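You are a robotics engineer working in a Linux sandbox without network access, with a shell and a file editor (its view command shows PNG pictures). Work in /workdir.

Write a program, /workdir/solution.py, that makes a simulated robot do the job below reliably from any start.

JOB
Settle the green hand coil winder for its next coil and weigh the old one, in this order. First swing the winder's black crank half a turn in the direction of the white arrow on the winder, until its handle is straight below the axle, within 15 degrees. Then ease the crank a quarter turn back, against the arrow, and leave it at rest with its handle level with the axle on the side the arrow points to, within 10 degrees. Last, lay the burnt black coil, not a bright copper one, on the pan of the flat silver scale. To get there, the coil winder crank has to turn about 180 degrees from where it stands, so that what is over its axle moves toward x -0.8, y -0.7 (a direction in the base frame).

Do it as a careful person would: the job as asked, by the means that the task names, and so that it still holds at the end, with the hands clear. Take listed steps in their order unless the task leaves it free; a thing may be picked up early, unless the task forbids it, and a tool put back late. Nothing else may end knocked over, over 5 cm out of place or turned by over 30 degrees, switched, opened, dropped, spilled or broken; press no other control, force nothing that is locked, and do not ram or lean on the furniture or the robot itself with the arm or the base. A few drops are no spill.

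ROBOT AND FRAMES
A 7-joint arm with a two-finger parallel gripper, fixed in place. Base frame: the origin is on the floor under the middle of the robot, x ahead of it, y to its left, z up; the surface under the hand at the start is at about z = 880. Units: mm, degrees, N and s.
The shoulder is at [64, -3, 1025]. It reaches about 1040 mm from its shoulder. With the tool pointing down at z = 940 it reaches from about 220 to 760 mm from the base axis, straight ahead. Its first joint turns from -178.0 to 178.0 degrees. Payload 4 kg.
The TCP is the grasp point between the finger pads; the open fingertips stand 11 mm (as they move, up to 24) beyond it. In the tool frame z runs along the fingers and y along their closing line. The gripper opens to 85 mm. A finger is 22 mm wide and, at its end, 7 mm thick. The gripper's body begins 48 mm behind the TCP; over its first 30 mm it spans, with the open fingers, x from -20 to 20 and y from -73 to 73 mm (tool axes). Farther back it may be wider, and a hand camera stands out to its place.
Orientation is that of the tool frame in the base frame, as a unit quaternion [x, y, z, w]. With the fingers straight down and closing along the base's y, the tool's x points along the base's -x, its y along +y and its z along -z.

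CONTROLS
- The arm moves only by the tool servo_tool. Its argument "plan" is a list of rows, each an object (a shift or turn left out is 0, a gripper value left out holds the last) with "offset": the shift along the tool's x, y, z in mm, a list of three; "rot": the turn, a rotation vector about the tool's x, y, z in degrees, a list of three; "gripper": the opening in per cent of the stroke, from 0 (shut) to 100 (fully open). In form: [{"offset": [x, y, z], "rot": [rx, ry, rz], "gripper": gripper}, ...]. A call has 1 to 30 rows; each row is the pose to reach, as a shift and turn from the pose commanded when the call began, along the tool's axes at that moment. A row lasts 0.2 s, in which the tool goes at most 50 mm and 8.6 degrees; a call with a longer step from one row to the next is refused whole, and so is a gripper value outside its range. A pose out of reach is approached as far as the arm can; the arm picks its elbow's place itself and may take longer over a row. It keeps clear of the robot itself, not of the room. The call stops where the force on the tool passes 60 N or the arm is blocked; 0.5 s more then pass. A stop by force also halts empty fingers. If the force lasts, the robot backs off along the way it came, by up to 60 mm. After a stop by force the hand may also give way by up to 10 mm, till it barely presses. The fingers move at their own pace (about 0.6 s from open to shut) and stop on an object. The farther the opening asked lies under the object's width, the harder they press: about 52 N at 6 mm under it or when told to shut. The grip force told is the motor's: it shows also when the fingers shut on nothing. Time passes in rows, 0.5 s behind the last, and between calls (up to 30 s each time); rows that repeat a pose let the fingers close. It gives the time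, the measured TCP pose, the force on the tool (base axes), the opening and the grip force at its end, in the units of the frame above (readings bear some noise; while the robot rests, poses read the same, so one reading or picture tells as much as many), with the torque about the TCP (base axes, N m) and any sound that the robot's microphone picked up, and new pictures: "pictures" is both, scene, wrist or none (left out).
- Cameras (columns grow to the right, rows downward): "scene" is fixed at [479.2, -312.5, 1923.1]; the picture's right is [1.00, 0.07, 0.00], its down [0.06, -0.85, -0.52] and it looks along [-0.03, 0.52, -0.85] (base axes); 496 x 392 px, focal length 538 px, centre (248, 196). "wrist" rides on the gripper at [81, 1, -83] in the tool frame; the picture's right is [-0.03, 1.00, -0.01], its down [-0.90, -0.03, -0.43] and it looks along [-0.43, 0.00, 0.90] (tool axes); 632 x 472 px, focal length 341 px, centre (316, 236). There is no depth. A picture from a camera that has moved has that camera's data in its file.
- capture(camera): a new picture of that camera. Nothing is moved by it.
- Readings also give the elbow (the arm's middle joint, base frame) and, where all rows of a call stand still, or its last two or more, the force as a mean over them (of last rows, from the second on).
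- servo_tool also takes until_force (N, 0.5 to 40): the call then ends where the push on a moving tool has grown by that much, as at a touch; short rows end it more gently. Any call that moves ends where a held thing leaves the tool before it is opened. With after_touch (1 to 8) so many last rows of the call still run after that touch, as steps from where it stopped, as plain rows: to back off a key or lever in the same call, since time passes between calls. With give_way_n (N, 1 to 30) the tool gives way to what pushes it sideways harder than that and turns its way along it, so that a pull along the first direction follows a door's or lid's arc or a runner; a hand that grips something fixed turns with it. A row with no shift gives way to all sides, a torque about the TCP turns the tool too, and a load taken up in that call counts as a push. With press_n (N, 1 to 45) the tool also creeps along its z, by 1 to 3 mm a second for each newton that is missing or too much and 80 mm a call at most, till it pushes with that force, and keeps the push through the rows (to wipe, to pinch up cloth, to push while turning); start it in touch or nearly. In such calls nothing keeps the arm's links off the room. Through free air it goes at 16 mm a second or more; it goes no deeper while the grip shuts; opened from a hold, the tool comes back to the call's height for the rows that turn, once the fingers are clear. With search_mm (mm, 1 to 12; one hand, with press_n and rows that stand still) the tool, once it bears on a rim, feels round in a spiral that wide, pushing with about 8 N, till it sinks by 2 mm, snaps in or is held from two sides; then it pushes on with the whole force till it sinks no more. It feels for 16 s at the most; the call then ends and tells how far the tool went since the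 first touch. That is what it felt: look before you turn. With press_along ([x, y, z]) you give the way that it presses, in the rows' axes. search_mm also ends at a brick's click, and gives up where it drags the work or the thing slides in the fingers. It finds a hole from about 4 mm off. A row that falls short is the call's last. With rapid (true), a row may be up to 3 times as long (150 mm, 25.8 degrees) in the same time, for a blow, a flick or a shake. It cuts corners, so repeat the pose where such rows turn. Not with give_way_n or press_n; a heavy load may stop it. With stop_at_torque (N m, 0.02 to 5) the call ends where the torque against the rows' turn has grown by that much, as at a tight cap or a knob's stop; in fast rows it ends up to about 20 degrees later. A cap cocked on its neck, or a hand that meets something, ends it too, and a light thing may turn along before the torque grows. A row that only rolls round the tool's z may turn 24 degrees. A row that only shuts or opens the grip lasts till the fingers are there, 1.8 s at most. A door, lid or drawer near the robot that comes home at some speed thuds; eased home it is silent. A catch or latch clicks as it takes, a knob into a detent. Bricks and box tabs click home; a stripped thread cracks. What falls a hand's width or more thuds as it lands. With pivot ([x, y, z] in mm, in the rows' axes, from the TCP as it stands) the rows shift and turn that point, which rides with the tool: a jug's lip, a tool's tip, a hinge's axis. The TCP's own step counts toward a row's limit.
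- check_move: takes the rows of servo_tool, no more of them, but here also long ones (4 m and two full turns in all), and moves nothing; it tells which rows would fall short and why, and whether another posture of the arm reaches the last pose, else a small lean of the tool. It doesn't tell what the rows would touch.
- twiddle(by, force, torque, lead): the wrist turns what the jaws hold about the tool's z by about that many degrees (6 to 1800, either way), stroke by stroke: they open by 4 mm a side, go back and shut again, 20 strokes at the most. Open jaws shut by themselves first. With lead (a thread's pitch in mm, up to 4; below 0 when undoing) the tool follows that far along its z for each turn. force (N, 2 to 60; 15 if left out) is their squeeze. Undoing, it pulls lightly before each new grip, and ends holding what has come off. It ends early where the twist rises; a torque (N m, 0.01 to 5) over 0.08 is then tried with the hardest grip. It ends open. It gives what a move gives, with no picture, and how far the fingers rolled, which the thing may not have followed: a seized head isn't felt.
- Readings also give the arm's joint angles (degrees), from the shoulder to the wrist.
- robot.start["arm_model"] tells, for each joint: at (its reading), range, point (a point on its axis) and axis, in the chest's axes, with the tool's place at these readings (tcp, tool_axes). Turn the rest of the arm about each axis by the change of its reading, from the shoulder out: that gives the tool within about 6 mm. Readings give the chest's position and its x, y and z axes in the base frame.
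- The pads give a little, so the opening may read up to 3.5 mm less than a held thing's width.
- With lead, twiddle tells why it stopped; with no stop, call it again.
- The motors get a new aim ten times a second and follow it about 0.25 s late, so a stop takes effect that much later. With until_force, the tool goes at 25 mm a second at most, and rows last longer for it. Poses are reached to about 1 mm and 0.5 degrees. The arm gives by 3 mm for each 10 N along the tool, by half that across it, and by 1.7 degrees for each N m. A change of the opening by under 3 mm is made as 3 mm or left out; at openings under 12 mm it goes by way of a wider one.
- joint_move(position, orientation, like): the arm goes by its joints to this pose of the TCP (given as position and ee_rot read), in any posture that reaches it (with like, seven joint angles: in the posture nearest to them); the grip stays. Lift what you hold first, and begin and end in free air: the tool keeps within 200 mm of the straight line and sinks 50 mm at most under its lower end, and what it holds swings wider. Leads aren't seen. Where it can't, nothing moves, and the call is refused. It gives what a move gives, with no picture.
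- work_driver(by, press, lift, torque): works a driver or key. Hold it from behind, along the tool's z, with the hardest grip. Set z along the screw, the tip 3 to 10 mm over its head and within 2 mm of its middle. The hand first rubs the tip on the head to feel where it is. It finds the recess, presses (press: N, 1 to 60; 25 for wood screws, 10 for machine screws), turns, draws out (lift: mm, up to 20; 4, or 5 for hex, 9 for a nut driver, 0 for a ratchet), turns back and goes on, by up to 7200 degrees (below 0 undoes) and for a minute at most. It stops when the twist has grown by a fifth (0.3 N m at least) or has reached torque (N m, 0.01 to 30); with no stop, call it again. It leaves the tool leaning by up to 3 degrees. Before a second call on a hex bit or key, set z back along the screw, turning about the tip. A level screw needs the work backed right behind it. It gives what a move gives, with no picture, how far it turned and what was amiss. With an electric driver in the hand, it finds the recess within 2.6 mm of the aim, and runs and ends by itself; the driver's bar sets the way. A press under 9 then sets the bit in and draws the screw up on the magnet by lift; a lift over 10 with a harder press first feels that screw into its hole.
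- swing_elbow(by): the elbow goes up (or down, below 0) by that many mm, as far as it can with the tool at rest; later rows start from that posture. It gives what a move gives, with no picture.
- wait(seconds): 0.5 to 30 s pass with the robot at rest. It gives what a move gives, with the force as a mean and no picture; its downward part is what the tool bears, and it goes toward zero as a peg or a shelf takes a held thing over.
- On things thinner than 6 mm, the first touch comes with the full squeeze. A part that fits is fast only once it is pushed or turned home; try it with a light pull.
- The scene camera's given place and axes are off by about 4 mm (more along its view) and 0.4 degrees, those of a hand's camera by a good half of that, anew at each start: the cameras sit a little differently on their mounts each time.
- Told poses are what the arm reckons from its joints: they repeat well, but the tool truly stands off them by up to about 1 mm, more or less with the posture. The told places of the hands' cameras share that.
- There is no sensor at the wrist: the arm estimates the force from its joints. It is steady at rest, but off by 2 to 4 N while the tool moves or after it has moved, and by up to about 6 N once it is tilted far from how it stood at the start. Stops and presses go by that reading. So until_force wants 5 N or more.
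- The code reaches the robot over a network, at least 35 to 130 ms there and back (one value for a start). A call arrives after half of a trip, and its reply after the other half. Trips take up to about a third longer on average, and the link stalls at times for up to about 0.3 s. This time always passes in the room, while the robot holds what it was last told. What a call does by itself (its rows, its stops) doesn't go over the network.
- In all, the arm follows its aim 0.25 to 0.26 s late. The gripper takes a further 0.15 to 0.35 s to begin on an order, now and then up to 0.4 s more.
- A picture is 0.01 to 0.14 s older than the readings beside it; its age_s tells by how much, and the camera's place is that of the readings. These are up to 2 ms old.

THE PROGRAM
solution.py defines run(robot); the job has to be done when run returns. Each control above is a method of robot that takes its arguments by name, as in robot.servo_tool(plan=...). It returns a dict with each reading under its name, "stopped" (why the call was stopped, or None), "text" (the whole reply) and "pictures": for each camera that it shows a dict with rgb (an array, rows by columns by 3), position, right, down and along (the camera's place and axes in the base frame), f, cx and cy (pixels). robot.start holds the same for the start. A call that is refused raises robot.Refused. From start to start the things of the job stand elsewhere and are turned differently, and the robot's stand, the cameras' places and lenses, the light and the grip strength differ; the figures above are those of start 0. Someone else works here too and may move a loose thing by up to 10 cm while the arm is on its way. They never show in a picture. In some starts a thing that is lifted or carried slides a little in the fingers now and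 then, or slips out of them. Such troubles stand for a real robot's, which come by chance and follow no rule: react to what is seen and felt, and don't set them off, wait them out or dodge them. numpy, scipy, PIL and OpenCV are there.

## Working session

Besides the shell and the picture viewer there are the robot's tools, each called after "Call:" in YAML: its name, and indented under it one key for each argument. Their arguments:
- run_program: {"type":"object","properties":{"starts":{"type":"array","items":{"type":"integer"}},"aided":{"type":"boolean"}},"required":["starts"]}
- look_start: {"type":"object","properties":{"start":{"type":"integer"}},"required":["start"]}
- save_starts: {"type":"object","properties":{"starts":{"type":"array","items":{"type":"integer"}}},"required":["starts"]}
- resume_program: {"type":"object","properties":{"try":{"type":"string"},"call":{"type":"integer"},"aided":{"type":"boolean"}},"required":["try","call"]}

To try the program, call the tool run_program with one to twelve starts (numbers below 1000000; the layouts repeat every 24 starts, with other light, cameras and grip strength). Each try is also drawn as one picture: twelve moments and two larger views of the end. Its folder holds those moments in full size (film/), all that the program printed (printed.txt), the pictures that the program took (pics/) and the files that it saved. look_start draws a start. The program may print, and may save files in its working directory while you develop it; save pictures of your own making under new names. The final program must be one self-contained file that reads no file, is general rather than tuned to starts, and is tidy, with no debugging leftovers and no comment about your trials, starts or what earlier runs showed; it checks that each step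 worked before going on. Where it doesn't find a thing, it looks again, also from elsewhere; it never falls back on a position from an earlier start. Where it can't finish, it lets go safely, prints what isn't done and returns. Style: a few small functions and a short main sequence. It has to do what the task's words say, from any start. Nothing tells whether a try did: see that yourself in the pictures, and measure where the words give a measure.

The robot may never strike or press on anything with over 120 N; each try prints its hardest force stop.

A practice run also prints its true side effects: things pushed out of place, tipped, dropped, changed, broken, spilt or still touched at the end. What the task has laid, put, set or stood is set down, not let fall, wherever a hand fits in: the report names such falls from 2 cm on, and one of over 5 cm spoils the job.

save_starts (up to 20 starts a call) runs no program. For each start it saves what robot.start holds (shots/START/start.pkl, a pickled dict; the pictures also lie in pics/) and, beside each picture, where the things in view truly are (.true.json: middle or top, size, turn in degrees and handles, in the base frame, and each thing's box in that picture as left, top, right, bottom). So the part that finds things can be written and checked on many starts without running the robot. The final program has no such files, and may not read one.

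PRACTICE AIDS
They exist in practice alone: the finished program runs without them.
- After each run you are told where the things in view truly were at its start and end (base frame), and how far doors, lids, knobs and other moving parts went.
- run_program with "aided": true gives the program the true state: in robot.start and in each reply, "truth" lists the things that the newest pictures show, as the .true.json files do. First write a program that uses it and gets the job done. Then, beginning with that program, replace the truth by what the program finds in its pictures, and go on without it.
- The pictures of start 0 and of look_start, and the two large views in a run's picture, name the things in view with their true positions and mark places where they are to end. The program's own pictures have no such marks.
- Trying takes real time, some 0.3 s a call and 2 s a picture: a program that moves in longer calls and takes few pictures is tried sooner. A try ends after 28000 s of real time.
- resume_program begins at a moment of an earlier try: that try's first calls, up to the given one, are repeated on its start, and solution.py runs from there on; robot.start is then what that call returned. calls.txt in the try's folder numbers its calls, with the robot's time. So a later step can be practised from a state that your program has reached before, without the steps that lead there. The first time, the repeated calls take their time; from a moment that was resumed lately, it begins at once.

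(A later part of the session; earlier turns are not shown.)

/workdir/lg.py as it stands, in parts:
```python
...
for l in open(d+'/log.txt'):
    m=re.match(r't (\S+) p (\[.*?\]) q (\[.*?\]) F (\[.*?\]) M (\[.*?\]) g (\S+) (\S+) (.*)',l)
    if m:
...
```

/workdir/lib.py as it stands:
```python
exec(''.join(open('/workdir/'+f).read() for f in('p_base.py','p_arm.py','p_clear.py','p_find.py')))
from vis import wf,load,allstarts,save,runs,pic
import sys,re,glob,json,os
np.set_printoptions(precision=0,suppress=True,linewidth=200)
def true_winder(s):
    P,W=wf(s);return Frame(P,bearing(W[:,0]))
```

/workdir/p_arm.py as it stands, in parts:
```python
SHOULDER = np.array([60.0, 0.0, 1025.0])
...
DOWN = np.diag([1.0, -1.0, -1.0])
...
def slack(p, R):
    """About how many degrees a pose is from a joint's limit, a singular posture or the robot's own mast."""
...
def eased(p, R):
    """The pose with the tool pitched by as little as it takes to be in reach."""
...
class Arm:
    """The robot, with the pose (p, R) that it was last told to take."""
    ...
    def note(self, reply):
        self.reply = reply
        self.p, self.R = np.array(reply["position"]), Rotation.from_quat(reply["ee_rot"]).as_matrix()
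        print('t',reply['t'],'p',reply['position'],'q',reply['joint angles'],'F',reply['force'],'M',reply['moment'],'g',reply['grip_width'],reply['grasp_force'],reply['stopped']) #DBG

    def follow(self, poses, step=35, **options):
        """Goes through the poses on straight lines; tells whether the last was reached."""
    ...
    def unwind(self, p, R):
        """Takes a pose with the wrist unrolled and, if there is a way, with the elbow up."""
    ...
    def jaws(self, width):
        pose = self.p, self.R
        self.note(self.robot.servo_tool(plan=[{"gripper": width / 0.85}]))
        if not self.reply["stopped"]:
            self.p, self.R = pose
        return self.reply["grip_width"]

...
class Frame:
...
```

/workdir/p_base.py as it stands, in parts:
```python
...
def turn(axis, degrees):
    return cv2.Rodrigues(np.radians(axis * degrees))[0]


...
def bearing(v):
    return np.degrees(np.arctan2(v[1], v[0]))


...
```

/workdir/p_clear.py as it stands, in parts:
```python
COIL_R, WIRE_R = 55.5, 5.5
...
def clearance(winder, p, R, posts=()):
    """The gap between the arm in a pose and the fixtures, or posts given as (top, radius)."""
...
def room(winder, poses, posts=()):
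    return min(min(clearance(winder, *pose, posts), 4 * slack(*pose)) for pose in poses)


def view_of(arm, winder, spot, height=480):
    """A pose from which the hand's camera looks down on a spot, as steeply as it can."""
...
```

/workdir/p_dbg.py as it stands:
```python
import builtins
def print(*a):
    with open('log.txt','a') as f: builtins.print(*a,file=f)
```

View /workdir/tmp/a.png

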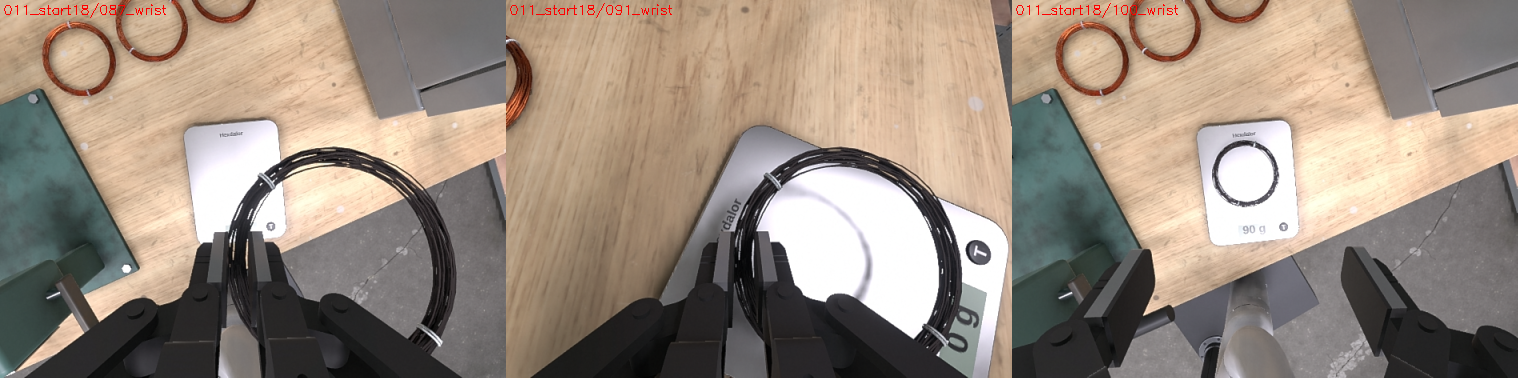

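```bash
cd /workdir && for d in runs/00[67]*; do echo -n "${d##*start}:$(grep -ho "g 2[012][0-9.]* [0-9.]*" $d/log.txt | head -1 | cut -d' ' -f3) "; done; cat > x_grip.py <<'EOF'


def run(robot):
    arm = Arm.__new__(Arm); arm.robot=robot
    arm.note(robot.wait(seconds=0.5))
    def truth():
        r=robot.capture(camera='wrist')
        t=[t for t in r['truth'] if t['name']=='burnt black coil']
        return (np.array(t[0]['centre']),t[0]['tilt']) if t else (np.zeros(3),-1)
    home=arm.p,arm.R
    for tilt in (12,0,25,42,0,12,55):
        c,_=truth()
        R = turn(Z, bearing(c - SHOULDER)-10) @ DOWN @ turn(Y, tilt)
        p=c - R @ [-min(8, tilt / 4), -COIL_R, 19]
        if slack(p,R)<0: continue
        arm.jaws(32)
        arm.follow([eased(p+150*Z,R),(p+15*Z,R)])
        robot.wait(seconds=1)
        c2,_=truth();p=p+c2-c;c=c2
        arm.follow([(p+15*Z,R)])
        arm.follow([(p - 15 * Z, R)], step=2, until_force=8)
        z=arm.p[2]
        arm.jaws(0)
        o='RES tilt %d dz %.1f %.1f g %.1f %.0f:'%(tilt,z-p[2],arm.reply['position'][2]-p[2],arm.reply['grip_width'],arm.reply['grasp_force'])
        q=arm.p;c,_=truth()
        for dz in (20,100,30,100,30,100,30):
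            arm.follow([(q+dz*Z,R)],step=20)
            c1,t=truth()
            o+=' [%s t%d g%.1f]'%(' '.join('%.0f'%x for x in c1-c-dz*Z),t,arm.reply['grip_width'])
            if arm.reply['grip_width']<3: break
        print(o)
        arm.follow([(q+3*Z,R)],step=5,until_force=6) if arm.reply['grip_width']>3 else 0
        arm.jaws(32)
        arm.follow([eased(q+150*Z,R),home])
        arm.jaws(85)
EOF
cat p_dbg.py p_base.py p_arm.py p_clear.py x_grip.py > solution.py
```

```text
0:20.8 1:18.1 10:24.1 11:4.6 12:17.2 3:19.5 4:17.6 5:20.3 6:13.6 7:23.9 8:18.6 13:20.3 15: 16:16.6 17:4.5 18:18.7 19:29.8 20:16.1 21:18.3 22:17.9 23:19.7 
```

Call:
resume_program:
  try: "runs/011_start11"
  call: 54
  aided: true

```text
start 11: the program ran to its end; ended at 315 s after 179 calls; force stops 0; side effects: none; picture: runs/012_start11/film.png
truly, at the start (base frame, mm): coil winder crank middle [546.0, 3.0, 1053.0], turned to 0.0 degrees (shut 0.0, open 360.0); burnt black coil middle [594.0, 169.0, 882.0], turned -102.0 degrees; wire scale pan top [575.0, -412.0, 894.0], turned -100.0 degrees; wire scale tare button middle [463.0, -447.0, 895.0], slid to -0.0 (shut 0.0, open 2.0)
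truly, at the end (base frame, mm): coil winder crank middle [540.0, 4.0, 1047.0], turned to 80.5 degrees (shut 0.0, open 360.0); burnt black coil middle [673.0, 190.0, 882.0], turned -99.0 degrees; wire scale pan top [575.0, -412.0, 894.0], turned -100.0 degrees; varnish brush middle [546.0, 289.0, 885.0], turned -179.0 degrees; winder wire reel middle [787.0, 13.0, 976.0], turned to 80.5 degrees (shut 0.0, open 360.0)
truly, parts that move: coil winder crank turns from 0 (shut) to 360 (open) degrees: 0 at the start, -0.7 to 179.8 on the way, 80.5 at the end; wire scale tare button slides from 0 (shut) to 2 (open) mm: -0 at the start, -0 to -0 on the way, -0 at the end; winder wire reel turns from 0 (shut) to 360 (open) degrees: 0 at the start, -0.7 to 179.8 on the way, 80.5 at the end; left side bench drawer slides from 0 (shut) to 415 (open) mm: 0 at the start, 0 to 0 on the way, 0 at the end
```

```bash
cd /workdir && grep RES $(ls -d runs/* | tail -1)/log.txt
```

```text
RES tilt 12 dz 0.6 1.3 g 13.3 20: [1 -2 -20 t1 g13.6] [1 -2 -100 t0 g0.0]
RES tilt 0 dz -1.2 -0.2 g 12.2 20: [0 0 -1 t0 g12.2] [0 0 -1 t0 g12.2] [-1 0 -2 t0 g12.2] [0 0 -1 t0 g12.2] [0 0 -1 t0 g12.2] [0 0 -1 t0 g12.2] [0 0 -2 t0 g12.2]
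RES tilt 25 dz 0.5 1.7 g 13.3 20: [-1 0 -1 t1 g13.3] [-4 -1 -8 t8 g11.9] [-5 -1 -8 t8 g11.9] [-4 -1 -8 t8 g11.5] [-4 -1 -9 t8 g11.5] [-4 -1 -8 t8 g11.5] [-4 -2 -9 t8 g11.5]
RES tilt 42 dz -0.1 0.6 g 10.8 20: [0 0 0 t0 g10.8] [0 0 -1 t0 g10.8] [0 0 -1 t0 g10.8] [0 0 -1 t0 g10.8] [0 0 -1 t0 g10.8] [0 0 -1 t0 g10.8] [0 -1 -1 t0 g10.8]
RES tilt 0 dz -1.1 -0.1 g 10.8 20: [0 0 -1 t0 g10.8] [0 -1 -2 t0 g10.8] [0 0 -2 t0 g10.8] [0 0 -1 t0 g10.5] [0 -1 -1 t0 g10.5] [0 0 -2 t0 g10.5] [1 -1 -2 t0 g10.5]
RES tilt 12 dz 0.4 1.5 g 10.8 20: [0 -1 -1 t0 g10.8] [0 0 -1 t0 g10.8] [0 -1 -2 t0 g10.8] [0 0 -2 t0 g10.8] [0 0 -1 t0 g10.8] [1 -1 -11 t4 g10.8] [1 0 -11 t4 g10.8]
RES tilt 55 dz -0.5 0.1 g 10.8 20: [0 0 0 t1 g10.8] [0 1 -1 t1 g10.8] [0 0 -2 t1 g10.8] [0 0 -1 t1 g10.8] [0 1 -1 t1 g10.8] [0 0 0 t1 g10.8] [0 0 -1 t1 g10.8]
```

```bash
cd /workdir && sed -i 's/for tilt in (12,0,25,42,0,12,55):/for tilt,yaw in ((0,-22),(12,-10),(12,-5),(12,0),(25,-10),(25,-5),(25,0),(25,5),(42,-15),(42,-10),(42,-20),(42,-25)):/; s/bearing(c - SHOULDER)-10/bearing(c - SHOULDER)+yaw/; s/for dz in (20,100,30,100,30,100,30)/for dz in (20,100,30,100,30)/' x_grip.py; cat p_dbg.py p_base.py p_arm.py p_clear.py x_grip.py > solution.py
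```

```text
(no output)
```

Call:
resume_program:
  try: "runs/011_start11"
  call: 54
  aided: true

```text
start 11: the program ran to its end; ended at 424 s after 261 calls; force stops 0; side effects: none; picture: runs/013_start11/film.png
truly, at the start (base frame, mm): coil winder crank middle [546.0, 3.0, 1053.0], turned to 0.0 degrees (shut 0.0, open 360.0); burnt black coil middle [594.0, 169.0, 882.0], turned -102.0 degrees; wire scale pan top [575.0, -412.0, 894.0], turned -100.0 degrees; wire scale tare button middle [463.0, -447.0, 895.0], slid to -0.0 (shut 0.0, open 2.0)
truly, at the end (base frame, mm): coil winder crank middle [540.0, 4.0, 1047.0], turned to 86.7 degrees (shut 0.0, open 360.0); burnt black coil middle [713.0, 182.0, 882.0], turned -142.0 degrees; wire scale pan top [575.0, -412.0, 894.0], turned -100.0 degrees; varnish brush middle [546.0, 289.0, 885.0], turned -179.0 degrees; winder wire reel middle [787.0, 13.0, 976.0], turned to 86.7 degrees (shut 0.0, open 360.0)
truly, parts that move: coil winder crank turns from 0 (shut) to 360 (open) degrees: 0 at the start, 0 to 90.4 on the way, 86.7 at the end; wire scale tare button slides from 0 (shut) to 2 (open) mm: -0 at the start, -0 to -0 on the way, -0 at the end; winder wire reel turns from 0 (shut) to 360 (open) degrees: 90.4 at the start, 86.7 to 90.4 on the way, 86.7 at the end; left side bench drawer slides from 0 (shut) to 415 (open) mm: 0 at the start, 0 to 0 on the way, 0 at the end
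```

```bash
cd /workdir && grep RES $(ls -d runs/* | tail -1)/log.txt
```

```text
RES tilt 0 dz -1.1 0.0 g 12.2 20: [-1 0 -2 t0 g12.2] [-1 0 -2 t0 g12.2] [-1 0 -2 t0 g12.2] [-1 0 -2 t0 g12.2] [-1 0 -2 t0 g12.2]
RES tilt 12 dz 0.6 1.5 g 13.6 19: [0 0 -1 t0 g13.6] [0 0 -1 t0 g13.6] [1 -1 -1 t0 g13.6] [0 0 -2 t0 g13.6] [0 -1 -1 t0 g13.6]
RES tilt 12 dz 0.5 1.2 g 14.0 20: [0 -1 -1 t0 g14.0] [0 0 -1 t0 g14.0] [0 -1 -1 t0 g14.0] [0 0 -1 t0 g14.0] [0 -1 -1 t0 g14.0]
RES tilt 12 dz 0.4 1.5 g 11.9 20: [1 0 -2 t0 g11.9] [0 0 -1 t0 g11.9] [0 0 -2 t0 g11.9] [0 1 -1 t0 g11.9] [0 0 -1 t0 g11.9]
RES tilt 25 dz 0.6 1.4 g 13.3 20: [0 -1 -1 t1 g13.3] [-1 -1 0 t1 g13.3] [-1 -1 -1 t1 g13.3] [-1 -1 -1 t1 g13.3] [0 -1 -1 t1 g13.3]
RES tilt 25 dz 0.5 1.3 g 11.5 20: [0 0 -2 t0 g11.5] [1 0 -2 t0 g11.5] [1 0 -2 t0 g11.5] [1 0 -2 t0 g11.5] [1 0 -2 t0 g11.5]
RES tilt 25 dz 0.5 1.3 g 13.6 19: [0 0 -1 t0 g13.6] [-1 1 -1 t0 g13.6] [0 0 -1 t0 g13.6] [0 0 -1 t0 g13.6] [0 1 -1 t0 g13.6]
RES tilt 25 dz 0.4 1.5 g 13.6 19: [-1 -1 0 t0 g13.6] [-1 0 -1 t0 g13.6] [-1 0 -1 t0 g13.6] [-1 0 -2 t2 g12.9] [-1 0 -2 t2 g12.9]
RES tilt 42 dz -0.3 0.5 g 11.2 20: [0 -1 -1 t0 g11.2] [4 -5 -100 t0 g0.0]
RES tilt 42 dz -0.4 0.6 g 10.8 20: [-1 -2 -20 t0 g1.8]
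RES tilt 42 dz -0.3 0.5 g 12.2 20: [0 0 -1 t1 g12.2] [3 0 -2 t3 g10.8] [2 0 -3 t3 g10.8] [3 0 -2 t3 g10.8] [2 0 -2 t3 g10.8]
RES tilt 42 dz -0.1 0.8 g 11.2 19: [0 0 -1 t0 g11.2] [0 0 -1 t0 g11.2] [0 0 -1 t0 g11.2] [1 0 0 t1 g11.2] [0 0 -1 t0 g11.2]
```

```bash
cd /workdir && grep WINDER runs/011_start18/log.txt; sed -n 50,58p runs/011_start18/calls.txt | tr '\n' ';'; python3 - <<'EOF'
from lib import *
w=true_winder(11)
for d in('012','013'):
    out=[]
    for m in re.finditer(r't (\S+) p (\[.*?\]) q (\[.*?\])',open(f'runs/{d}_start11/log.txt').read()):
        q=eval(m[3]);R=turn(Z,q[0])@turn(Y,q[1])@turn(Z,-q[2])@turn(Y,q[3])@turn(Z,-q[4])@turn(Y,q[5])@turn(Z,180-q[6])
        out.append((round(clearance(w,np.array(eval(m[2])),R)),m[1]))
    print(sorted(out)[:3])
s=open('x_grip.py').read()
s=s.replace("    home=arm.p,arm.R\n","""    home=arm.p,arm.R
    def crank():
        return [t['now'] for t in robot.capture(camera='scene')['truth'] if t['name']=='coil winder crank']
    for _ in range(3):
        print('RES',crank())
        for _ in range(4): robot.wait(seconds=30)
""").replace("print(o)","print(o,crank())").replace("((0,-22),(12,-10),(12,-5),(12,0),(25,-10),(25,-5),(25,0),(25,5),(42,-15),(42,-10),(42,-20),(42,-25))","((12,-30),(12,-35),(12,-40),(25,-30),(25,-35),(25,-40),(25,-45),(42,-35),(42,-40),(42,-45),(42,-50),(42,-55),(60,-60),(60,-65),(60,-70))").replace("-COIL_R, 19","COIL_R, 19")
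open('x_grip.py','w').write(s)
EOF
cat p_dbg.py p_base.py p_arm.py p_clear.py x_grip.py > solution.py
```

```text
WINDER [314.8, 160.4, 1057.2] -96.886040041964
50 89.5 s capture;51 91.3 s servo_tool;52 91.4 s capture;53 92.8 s servo_tool;54 97.5 s servo_tool;55 97.6 s capture;56 99.7 s servo_tool;57 99.8 s capture;58 101.6 s servo_tool;[(-33, '118.7'), (-24, '217.6'), (-24, '219.1')]
[(-20, '357.1'), (-20, '360.2'), (-20, '361.4')]
```

Call:
resume_program:
  try: "runs/011_start18"
  call: 54
  aided: true

```text
start 18: the program ran to its end; ended at 600 s after 133 calls; force stops 0; side effects: none; picture: runs/014_start18/film.png
truly, at the start (base frame, mm): coil winder crank middle [330.0, 258.0, 1065.0], turned to 0.0 degrees (shut 0.0, open 360.0); burnt black coil middle [726.0, 375.0, 894.0], turned -113.0 degrees; wire scale pan top [313.0, -151.0, 907.0], turned -115.0 degrees; turn counter hand middle [276.0, 167.0, 1102.0], turned to 0.0 degrees (shut 0.0, open 360.0); winder wire reel middle [571.0, 252.0, 989.0], turned to 0.0 degrees (shut 0.0, open 360.0); wire scale middle [297.0, -144.0, 898.0], turned -115.0 degrees
truly, at the end (base frame, mm): coil winder crank middle [324.0, 259.0, 1059.0], turned to 91.2 degrees (shut 0.0, open 360.0); burnt black coil middle [752.0, 432.0, 894.0], turned -113.0 degrees; wire scale pan top [313.0, -151.0, 907.0], turned -115.0 degrees; winder wire reel middle [571.0, 252.0, 989.0], turned to 91.2 degrees (shut 0.0, open 360.0); varnish brush middle [418.0, 562.0, 897.0], turned 108.0 degrees
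truly, parts that move: coil winder crank turns from 0 (shut) to 360 (open) degrees: 0 at the start, 0 to 177.8 on the way, 91.2 at the end; turn counter hand turns from 0 (shut) to 360 (open) degrees: 0 at the start, 0 to 1.8 on the way, 0.9 at the end; winder wire reel turns from 0 (shut) to 360 (open) degrees: 0 at the start, 0 to 177.8 on the way, 91.2 at the end; wire scale tare button slides from 0 (shut) to 2 (open) mm: -0 at the start, -0 to -0 on the way, -0 at the end
```

```bash
cd /workdir && grep RES $(ls -d runs/* | tail -1)/log.txt
```

```text
RES [90.0]
RES [90.0]
RES [90.0]
RES tilt 25 dz 47.0 46.9 g 0.0 46: [0 0 -20 t0 g0.0] [90.5]
RES tilt 25 dz 84.5 84.9 g 0.0 46: [0 0 -20 t0 g0.0] [91.2]
RES tilt 25 dz 111.4 111.5 g 0.0 46: [0 0 -20 t0 g0.0] [91.2]
RES tilt 42 dz 0.0 0.5 g 10.8 56: [0 0 -1 t0 g10.8] [0 0 0 t0 g10.8] [-1 0 0 t0 g10.8] [-1 0 0 t0 g10.8] [-1 0 0 t0 g10.8] [91.2]
RES tilt 42 dz -0.1 0.7 g 11.2 57: [0 -1 -2 t1 g11.2] [0 -1 -2 t1 g11.2] [0 0 -1 t1 g11.2] [1 0 -3 t1 g11.2] [0 0 -1 t1 g11.2] [91.2]
RES tilt 42 dz 34.3 34.3 g 0.0 45: [0 0 -20 t0 g0.0] [91.2]
```

```bash
cd /workdir && python3 - <<'EOF'
from lib import *
w=true_winder(11)
open('x_grip.py','w').write('''

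def run(robot):
    arm = Arm(robot)
    winder=Frame(np.array(%s),%f)
    def truth():
        r=robot.capture(camera='wrist')
        t=[t for t in r['truth'] if t['name']=='burnt black coil']
        return (np.array(t[0]['centre']),t[0]['tilt']) if t else (np.zeros(3),-1)
    home=view_of(arm,winder,winder(-280,60,-170))
    arm.unwind(*home)
    rng=np.random.default_rng(1)
    for tilt in (42,12,25,55,0,42,12,25,55,0,42,34):
        c,_=truth()
        for _ in range(200):
            R = turn(Z, bearing(c - SHOULDER)+rng.uniform(-60,30)) @ DOWN @ turn(Y, tilt)
            p=c - R @ [-min(8, tilt / 4), -COIL_R, 19]
            if room(winder,[(p,R),eased(p+150*Z,R)])>25: break
        else: continue
        arm.jaws(32)
        arm.follow([eased(p+300*Z,R),eased(p+150*Z,R),(p+15*Z,R)])
        robot.wait(seconds=2)
        c2,_=truth()
        if norm(c2-c)>5:
            print('RES moved',c2-c);arm.follow([eased(p+300*Z,R),home]);continue
        arm.follow([(p - 15 * Z, R)], step=2, until_force=8)
        z=arm.p[2]
        arm.jaws(0)
        o='RES tilt %%d dz %%.1f g %%.1f %%.0f:'%%(tilt,z-p[2],arm.reply['grip_width'],arm.reply['grasp_force'])
        q=arm.p;c,_=truth()
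        for dz in (60,20,60,20):
            arm.follow([(q+120*Z,R),(q+dz*Z,R)],step=20)
            c1,t=truth()
            o+=' [%%s t%%d g%%.1f]'%%(' '.join('%%.0f'%%x for x in c1-c-dz*Z),t,arm.reply['grip_width'])
            if arm.reply['stopped'] or arm.reply['grip_width']<3: o+=' LOST';break
        print(o)
        arm.follow([(q+3*Z,R)],step=5,until_force=6) if arm.reply['grip_width']>3 else 0
        arm.jaws(32)
        arm.follow([eased(q+300*Z,R),home])
'''%(w.origin.tolist(),w.yaw))
EOF
cat p_dbg.py p_base.py p_arm.py p_clear.py x_grip.py > solution.py
```

```text
(no output)
```

Call:
run_program:
  starts: [35,59,83,107]
  aided: true

```text
start 35: the program ran to its end; ended at 11 s after 14 calls; force stops 0; side effects: none; picture: runs/015_start35/film.png
truly, at the start (base frame, mm): coil winder crank middle [546.0, 3.0, 1053.0], turned to 0.0 degrees (shut 0.0, open 360.0); burnt black coil middle [594.0, 169.0, 882.0], turned -102.0 degrees; wire scale pan top [575.0, -412.0, 894.0], turned -100.0 degrees; turn counter hand middle [497.0, -92.0, 1090.0], turned to 0.0 degrees (shut 0.0, open 360.0); wire scale tare button middle [463.0, -447.0, 895.0], slid to -0.0 (shut 0.0, open 2.0)
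truly, at the end (base frame, mm): coil winder crank middle [546.0, 3.0, 1053.0], turned to 0.0 degrees (shut 0.0, open 360.0); burnt black coil middle [594.0, 169.0, 882.0], turned -102.0 degrees; wire scale pan top [575.0, -412.0, 894.0], turned -100.0 degrees; winder wire reel middle [787.0, 13.0, 976.0], turned to 0.0 degrees (shut 0.0, open 360.0); varnish brush middle [546.0, 289.0, 885.0], turned -179.0 degrees
truly, parts that move: coil winder crank turns from 0 (shut) to 360 (open) degrees: 0 at the start, 0 to 0 on the way, 0 at the end; turn counter hand turns from 0 (shut) to 360 (open) degrees: 0 at the start, 0 to 0 on the way, 0 at the end; wire scale tare button slides from 0 (shut) to 2 (open) mm: -0 at the start, -0 to -0 on the way, -0 at the end; winder wire reel turns from 0 (shut) to 360 (open) degrees: 0 at the start, 0 to 0 on the way, 0 at the end

start 59: the program ran to its end; ended at 10 s after 14 calls; force stops 0; side effects: none; picture: runs/015_start59/film.png
truly, at the start (base frame, mm): coil winder crank middle [546.0, 3.0, 1053.0], turned to 0.0 degrees (shut 0.0, open 360.0); burnt black coil middle [594.0, 169.0, 882.0], turned -102.0 degrees; wire scale pan top [575.0, -412.0, 894.0], turned -100.0 degrees
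truly, at the end (base frame, mm): coil winder crank middle [546.0, 3.0, 1053.0], turned to 0.0 degrees (shut 0.0, open 360.0); burnt black coil middle [594.0, 169.0, 882.0], turned -102.0 degrees; wire scale pan top [575.0, -412.0, 894.0], turned -100.0 degrees; winder wire reel middle [787.0, 13.0, 976.0], turned to 0.0 degrees (shut 0.0, open 360.0); varnish brush middle [546.0, 289.0, 885.0], turned -179.0 degrees
truly, parts that move: coil winder crank turns from 0 (shut) to 360 (open) degrees: 0 at the start, 0 to 0 on the way, 0 at the end; winder wire reel turns from 0 (shut) to 360 (open) degrees: 0 at the start, 0 to 0 on the way, 0 at the end

start 83: the program ran to its end; ended at 10 s after 14 calls; force stops 0; side effects: none; picture: runs/015_start83/film.png
truly, at the start (base frame, mm): coil winder crank middle [546.0, 3.0, 1053.0], turned to 0.0 degrees (shut 0.0, open 360.0); burnt black coil middle [594.0, 169.0, 882.0], turned -102.0 degrees; wire scale pan top [575.0, -412.0, 894.0], turned -100.0 degrees; turn counter hand middle [497.0, -92.0, 1090.0], turned to 0.0 degrees (shut 0.0, open 360.0)
truly, at the end (base frame, mm): coil winder crank middle [546.0, 3.0, 1053.0], turned to 0.0 degrees (shut 0.0, open 360.0); burnt black coil middle [594.0, 169.0, 882.0], turned -102.0 degrees; wire scale pan top [575.0, -412.0, 894.0], turned -100.0 degrees; winder wire reel middle [787.0, 13.0, 976.0], turned to 0.0 degrees (shut 0.0, open 360.0); varnish brush middle [546.0, 289.0, 885.0], turned -179.0 degrees
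truly, parts that move: coil winder crank turns from 0 (shut) to 360 (open) degrees: 0 at the start, 0 to 0 on the way, 0 at the end; turn counter hand turns from 0 (shut) to 360 (open) degrees: 0 at the start, 0 to 0 on the way, 0 at the end; winder wire reel turns from 0 (shut) to 360 (open) degrees: 0 at the start, 0 to 0 on the way, 0 at the end

start 107: the program ran to its end; ended at 10 s after 14 calls; force stops 0; side effects: none; picture: runs/015_start107/film.png
truly, at the start (base frame, mm): coil winder crank middle [546.0, 3.0, 1053.0], turned to 0.0 degrees (shut 0.0, open 360.0); burnt black coil middle [594.0, 169.0, 882.0], turned -102.0 degrees; wire scale pan top [575.0, -412.0, 894.0], turned -100.0 degrees; wire scale tare button middle [463.0, -447.0, 895.0], slid to -0.0 (shut 0.0, open 2.0)
truly, at the end (base frame, mm): coil winder crank middle [546.0, 3.0, 1053.0], turned to 0.0 degrees (shut 0.0, open 360.0); burnt black coil middle [594.0, 169.0, 882.0], turned -102.0 degrees; wire scale pan top [575.0, -412.0, 894.0], turned -100.0 degrees; winder wire reel middle [787.0, 13.0, 976.0], turned to 0.0 degrees (shut 0.0, open 360.0); varnish brush middle [546.0, 289.0, 885.0], turned -179.0 degrees
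truly, parts that move: coil winder crank turns from 0 (shut) to 360 (open) degrees: 0 at the start, 0 to 0 on the way, 0 at the end; wire scale tare button slides from 0 (shut) to 2 (open) mm: -0 at the start, -0 to -0 on the way, -0 at the end; winder wire reel turns from 0 (shut) to 360 (open) degrees: 0 at the start, 0 to 0 on the way, 0 at the end
```

```bash
cd /workdir && for d in runs/015*; do echo $d; grep RES $d/log.txt | cut -c5- | sed 's/-0 /0 /g'; done
```

```text
runs/015_start107
runs/015_start35
runs/015_start59
runs/015_start83
```

```bash
cd /workdir && sed -i 's/-COIL_R, 19/COIL_R, 19/; s/uniform(-60,30)/uniform(-50,10)/' x_grip.py; cat p_dbg.py p_base.py p_arm.py p_clear.py x_grip.py > solution.py; python3 - <<'EOF'
from lib import *
w=true_winder(11);c=np.array([594.0, 169.0, 882.0])
for tilt in (0,25,42,55):
    o=[]
    for y in(-50,-30,-10,10):
        R = turn(Z, bearing(c - SHOULDER)+y) @ DOWN @ turn(Y, tilt);p=c - R @ [-min(8, tilt / 4), COIL_R, 19]
        o.append(round(room(w,[(p,R),eased(p+150*Z,R)])))
    print(o)
EOF
```

```text
[76, 80, 77, 69]
[71, 66, 60, 44]
[86, 74, 49, 29]
[89, 75, 30, -9]
```

Call:
run_program:
  starts: [35,59,83]
  aided: true

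```text
start 35: the program ran to its end; ended at 349 s after 230 calls; force stops 0; side effects: none; picture: runs/016_start35/film.png
truly, at the start (base frame, mm): coil winder crank middle [546.0, 3.0, 1053.0], turned to 0.0 degrees (shut 0.0, open 360.0); burnt black coil middle [594.0, 169.0, 882.0], turned -102.0 degrees; wire scale pan top [575.0, -412.0, 894.0], turned -100.0 degrees; turn counter hand middle [497.0, -92.0, 1090.0], turned to 0.0 degrees (shut 0.0, open 360.0); wire scale tare button middle [463.0, -447.0, 895.0], slid to -0.0 (shut 0.0, open 2.0)
truly, at the end (base frame, mm): coil winder crank middle [546.0, 3.0, 1053.0], turned to 0.0 degrees (shut 0.0, open 360.0); burnt black coil middle [615.0, 188.0, 882.0], turned -86.0 degrees; wire scale pan top [575.0, -412.0, 894.0], turned -100.0 degrees; winder wire reel middle [787.0, 13.0, 976.0], turned to 0.0 degrees (shut 0.0, open 360.0); varnish brush middle [546.0, 289.0, 885.0], turned -179.0 degrees
truly, parts that move: coil winder crank turns from 0 (shut) to 360 (open) degrees: 0 at the start, 0 to 0 on the way, 0 at the end; turn counter hand turns from 0 (shut) to 360 (open) degrees: 0 at the start, 0 to 0 on the way, 0 at the end; wire scale tare button slides from 0 (shut) to 2 (open) mm: -0 at the start, -0 to -0 on the way, -0 at the end; winder wire reel turns from 0 (shut) to 360 (open) degrees: 0 at the start, 0 to 0 on the way, 0 at the end

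start 59: the program ran to its end; ended at 318 s after 207 calls; force stops 0; side effects: none; picture: runs/016_start59/film.png
truly, at the start (base frame, mm): coil winder crank middle [546.0, 3.0, 1053.0], turned to 0.0 degrees (shut 0.0, open 360.0); burnt black coil middle [594.0, 169.0, 882.0], turned -102.0 degrees; wire scale pan top [575.0, -412.0, 894.0], turned -100.0 degrees
truly, at the end (base frame, mm): coil winder crank middle [546.0, 3.0, 1053.0], turned to 0.0 degrees (shut 0.0, open 360.0); burnt black coil middle [543.0, 189.0, 882.0], turned -67.0 degrees; wire scale pan top [575.0, -412.0, 894.0], turned -100.0 degrees; winder wire reel middle [787.0, 13.0, 976.0], turned to 0.0 degrees (shut 0.0, open 360.0); varnish brush middle [546.0, 299.0, 885.0], turned -178.0 degrees
truly, parts that move: coil winder crank turns from 0 (shut) to 360 (open) degrees: 0 at the start, 0 to 0 on the way, 0 at the end; winder wire reel turns from 0 (shut) to 360 (open) degrees: 0 at the start, 0 to 0 on the way, 0 at the end; vice jaw slides from 0 (shut) to 80 (open) mm: -0 at the start, -0 to -0 on the way, -0 at the end; vice screw bar turns from 0 (shut) to 200 (open) degrees: -0 at the start, -0 to -0 on the way, -0 at the end

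start 83: the program ran to its end; ended at 346 s after 230 calls; force stops 0; side effects: none; picture: runs/016_start83/film.png
truly, at the start (base frame, mm): coil winder crank middle [546.0, 3.0, 1053.0], turned to 0.0 degrees (shut 0.0, open 360.0); burnt black coil middle [594.0, 169.0, 882.0], turned -102.0 degrees; wire scale pan top [575.0, -412.0, 894.0], turned -100.0 degrees; turn counter hand middle [497.0, -92.0, 1090.0], turned to 0.0 degrees (shut 0.0, open 360.0)
truly, at the end (base frame, mm): coil winder crank middle [546.0, 3.0, 1053.0], turned to 0.0 degrees (shut 0.0, open 360.0); burnt black coil middle [612.0, 186.0, 882.0], turned -86.0 degrees; wire scale pan top [575.0, -412.0, 894.0], turned -100.0 degrees; winder wire reel middle [787.0, 13.0, 976.0], turned to 0.0 degrees (shut 0.0, open 360.0); varnish brush middle [546.0, 289.0, 885.0], turned -179.0 degrees
truly, parts that move: coil winder crank turns from 0 (shut) to 360 (open) degrees: 0 at the start, 0 to 0 on the way, 0 at the end; turn counter hand turns from 0 (shut) to 360 (open) degrees: 0 at the start, 0 to 0 on the way, 0 at the end; winder wire reel turns from 0 (shut) to 360 (open) degrees: 0 at the start, 0 to 0 on the way, 0 at the end; left side bench drawer slides from 0 (shut) to 415 (open) mm: 0 at the start, 0 to 0 on the way, 0 at the end
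```

```bash
cd /workdir && for d in runs/016*; do echo $d; grep RES $d/log.txt | cut -c5- | sed 's/-0 /0 /g; s/:.*\[/: [/'; done
```

```text
runs/016_start35
tilt 42 dz -0.7 g 11.2 32: [0 0 -2 t1 g11.2]
tilt 12 dz 0.4 g 13.2 32: [0 1 -1 t0 g13.2]
tilt 25 dz 0.2 g 10.9 32: [-1 -1 -1 t1 g10.6]
tilt 55 dz -0.9 g 13.2 32: [0 -1 -1 t0 g13.2]
tilt 0 dz -1.3 g 13.9 32: [-1 0 -1 t0 g13.9]
tilt 42 dz -0.7 g 13.2 32: [1 0 -1 t0 g12.9]
tilt 12 dz 0.2 g 13.5 32: [-1 0 -1 t1 g13.5]
tilt 25 dz 0.2 g 13.9 32: [-1 0 -1 t0 g13.9]
tilt 55 dz -0.7 g 13.2 32: [1 0 -1 t1 g13.5]
tilt 0 dz -1.3 g 11.9 32: [0 1 -1 t0 g11.9]
tilt 42 dz -0.6 g 13.2 31: [0 -1 0 t1 g13.2]
tilt 34 dz -0.5 g 10.9 31: [-1 1 -2 t0 g10.9]
runs/016_start59
moved [-76.   8.   0.]
tilt 12 dz 0.2 g 12.1 66: [0 0 -2 t0 g12.1]
tilt 25 dz 0.5 g 11.2 66: [0 0 -61 t0 g0.0] LOST
tilt 55 dz -0.5 g 13.3 66: [2 0 -2 t4 g12.4]
tilt 0 dz -1.0 g 13.9 65: [-1 -1 -60 t0 g0.0] LOST
tilt 42 dz -0.3 g 10.9 66: [1 2 -11 t2 g10.9]
tilt 12 dz 6.1 g 10.9 66: [0 0 0 t1 g10.4]
tilt 25 dz 0.5 g 10.9 66: [-1 1 -8 t2 g10.4]
tilt 55 dz -0.1 g 10.9 66: [-1 -1 -13 t3 g10.9]
tilt 0 dz -1.0 g 13.9 66: [-1 -1 -2 t0 g13.6]
tilt 42 dz -0.1 g 10.9 66: [1 0 -1 t1 g10.9]
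tilt 34 dz -0.0 g 13.6 66: [-1 0 -2 t1 g13.6]
runs/016_start83
tilt 42 dz -0.7 g 10.8 89: [-1 -1 -1 t0 g10.8]
tilt 12 dz 0.1 g 12.9 90: [0 0 -2 t0 g12.9]
tilt 25 dz 0.1 g 10.8 88: [-1 0 -1 t0 g10.3]
tilt 55 dz -1.1 g 13.1 89: [0 0 -1 t1 g13.1]
tilt 0 dz -1.5 g 13.6 88: [-1 0 -1 t0 g13.6]
tilt 42 dz -0.7 g 13.1 88: [0 0 -1 t1 g13.1]
tilt 12 dz 0.2 g 14.0 89: [0 0 -1 t0 g13.6]
tilt 25 dz -0.1 g 14.0 88: [-1 0 -1 t0 g14.0]
tilt 55 dz -0.9 g 13.6 89: [0 0 -1 t1 g13.6]
tilt 0 dz -1.6 g 10.8 89: [-1 0 -2 t0 g10.8]
tilt 42 dz -0.7 g 13.1 89: [0 0 -1 t2 g13.1]
tilt 34 dz -0.6 g 10.3 88: [0 0 -1 t0 g10.3]
```

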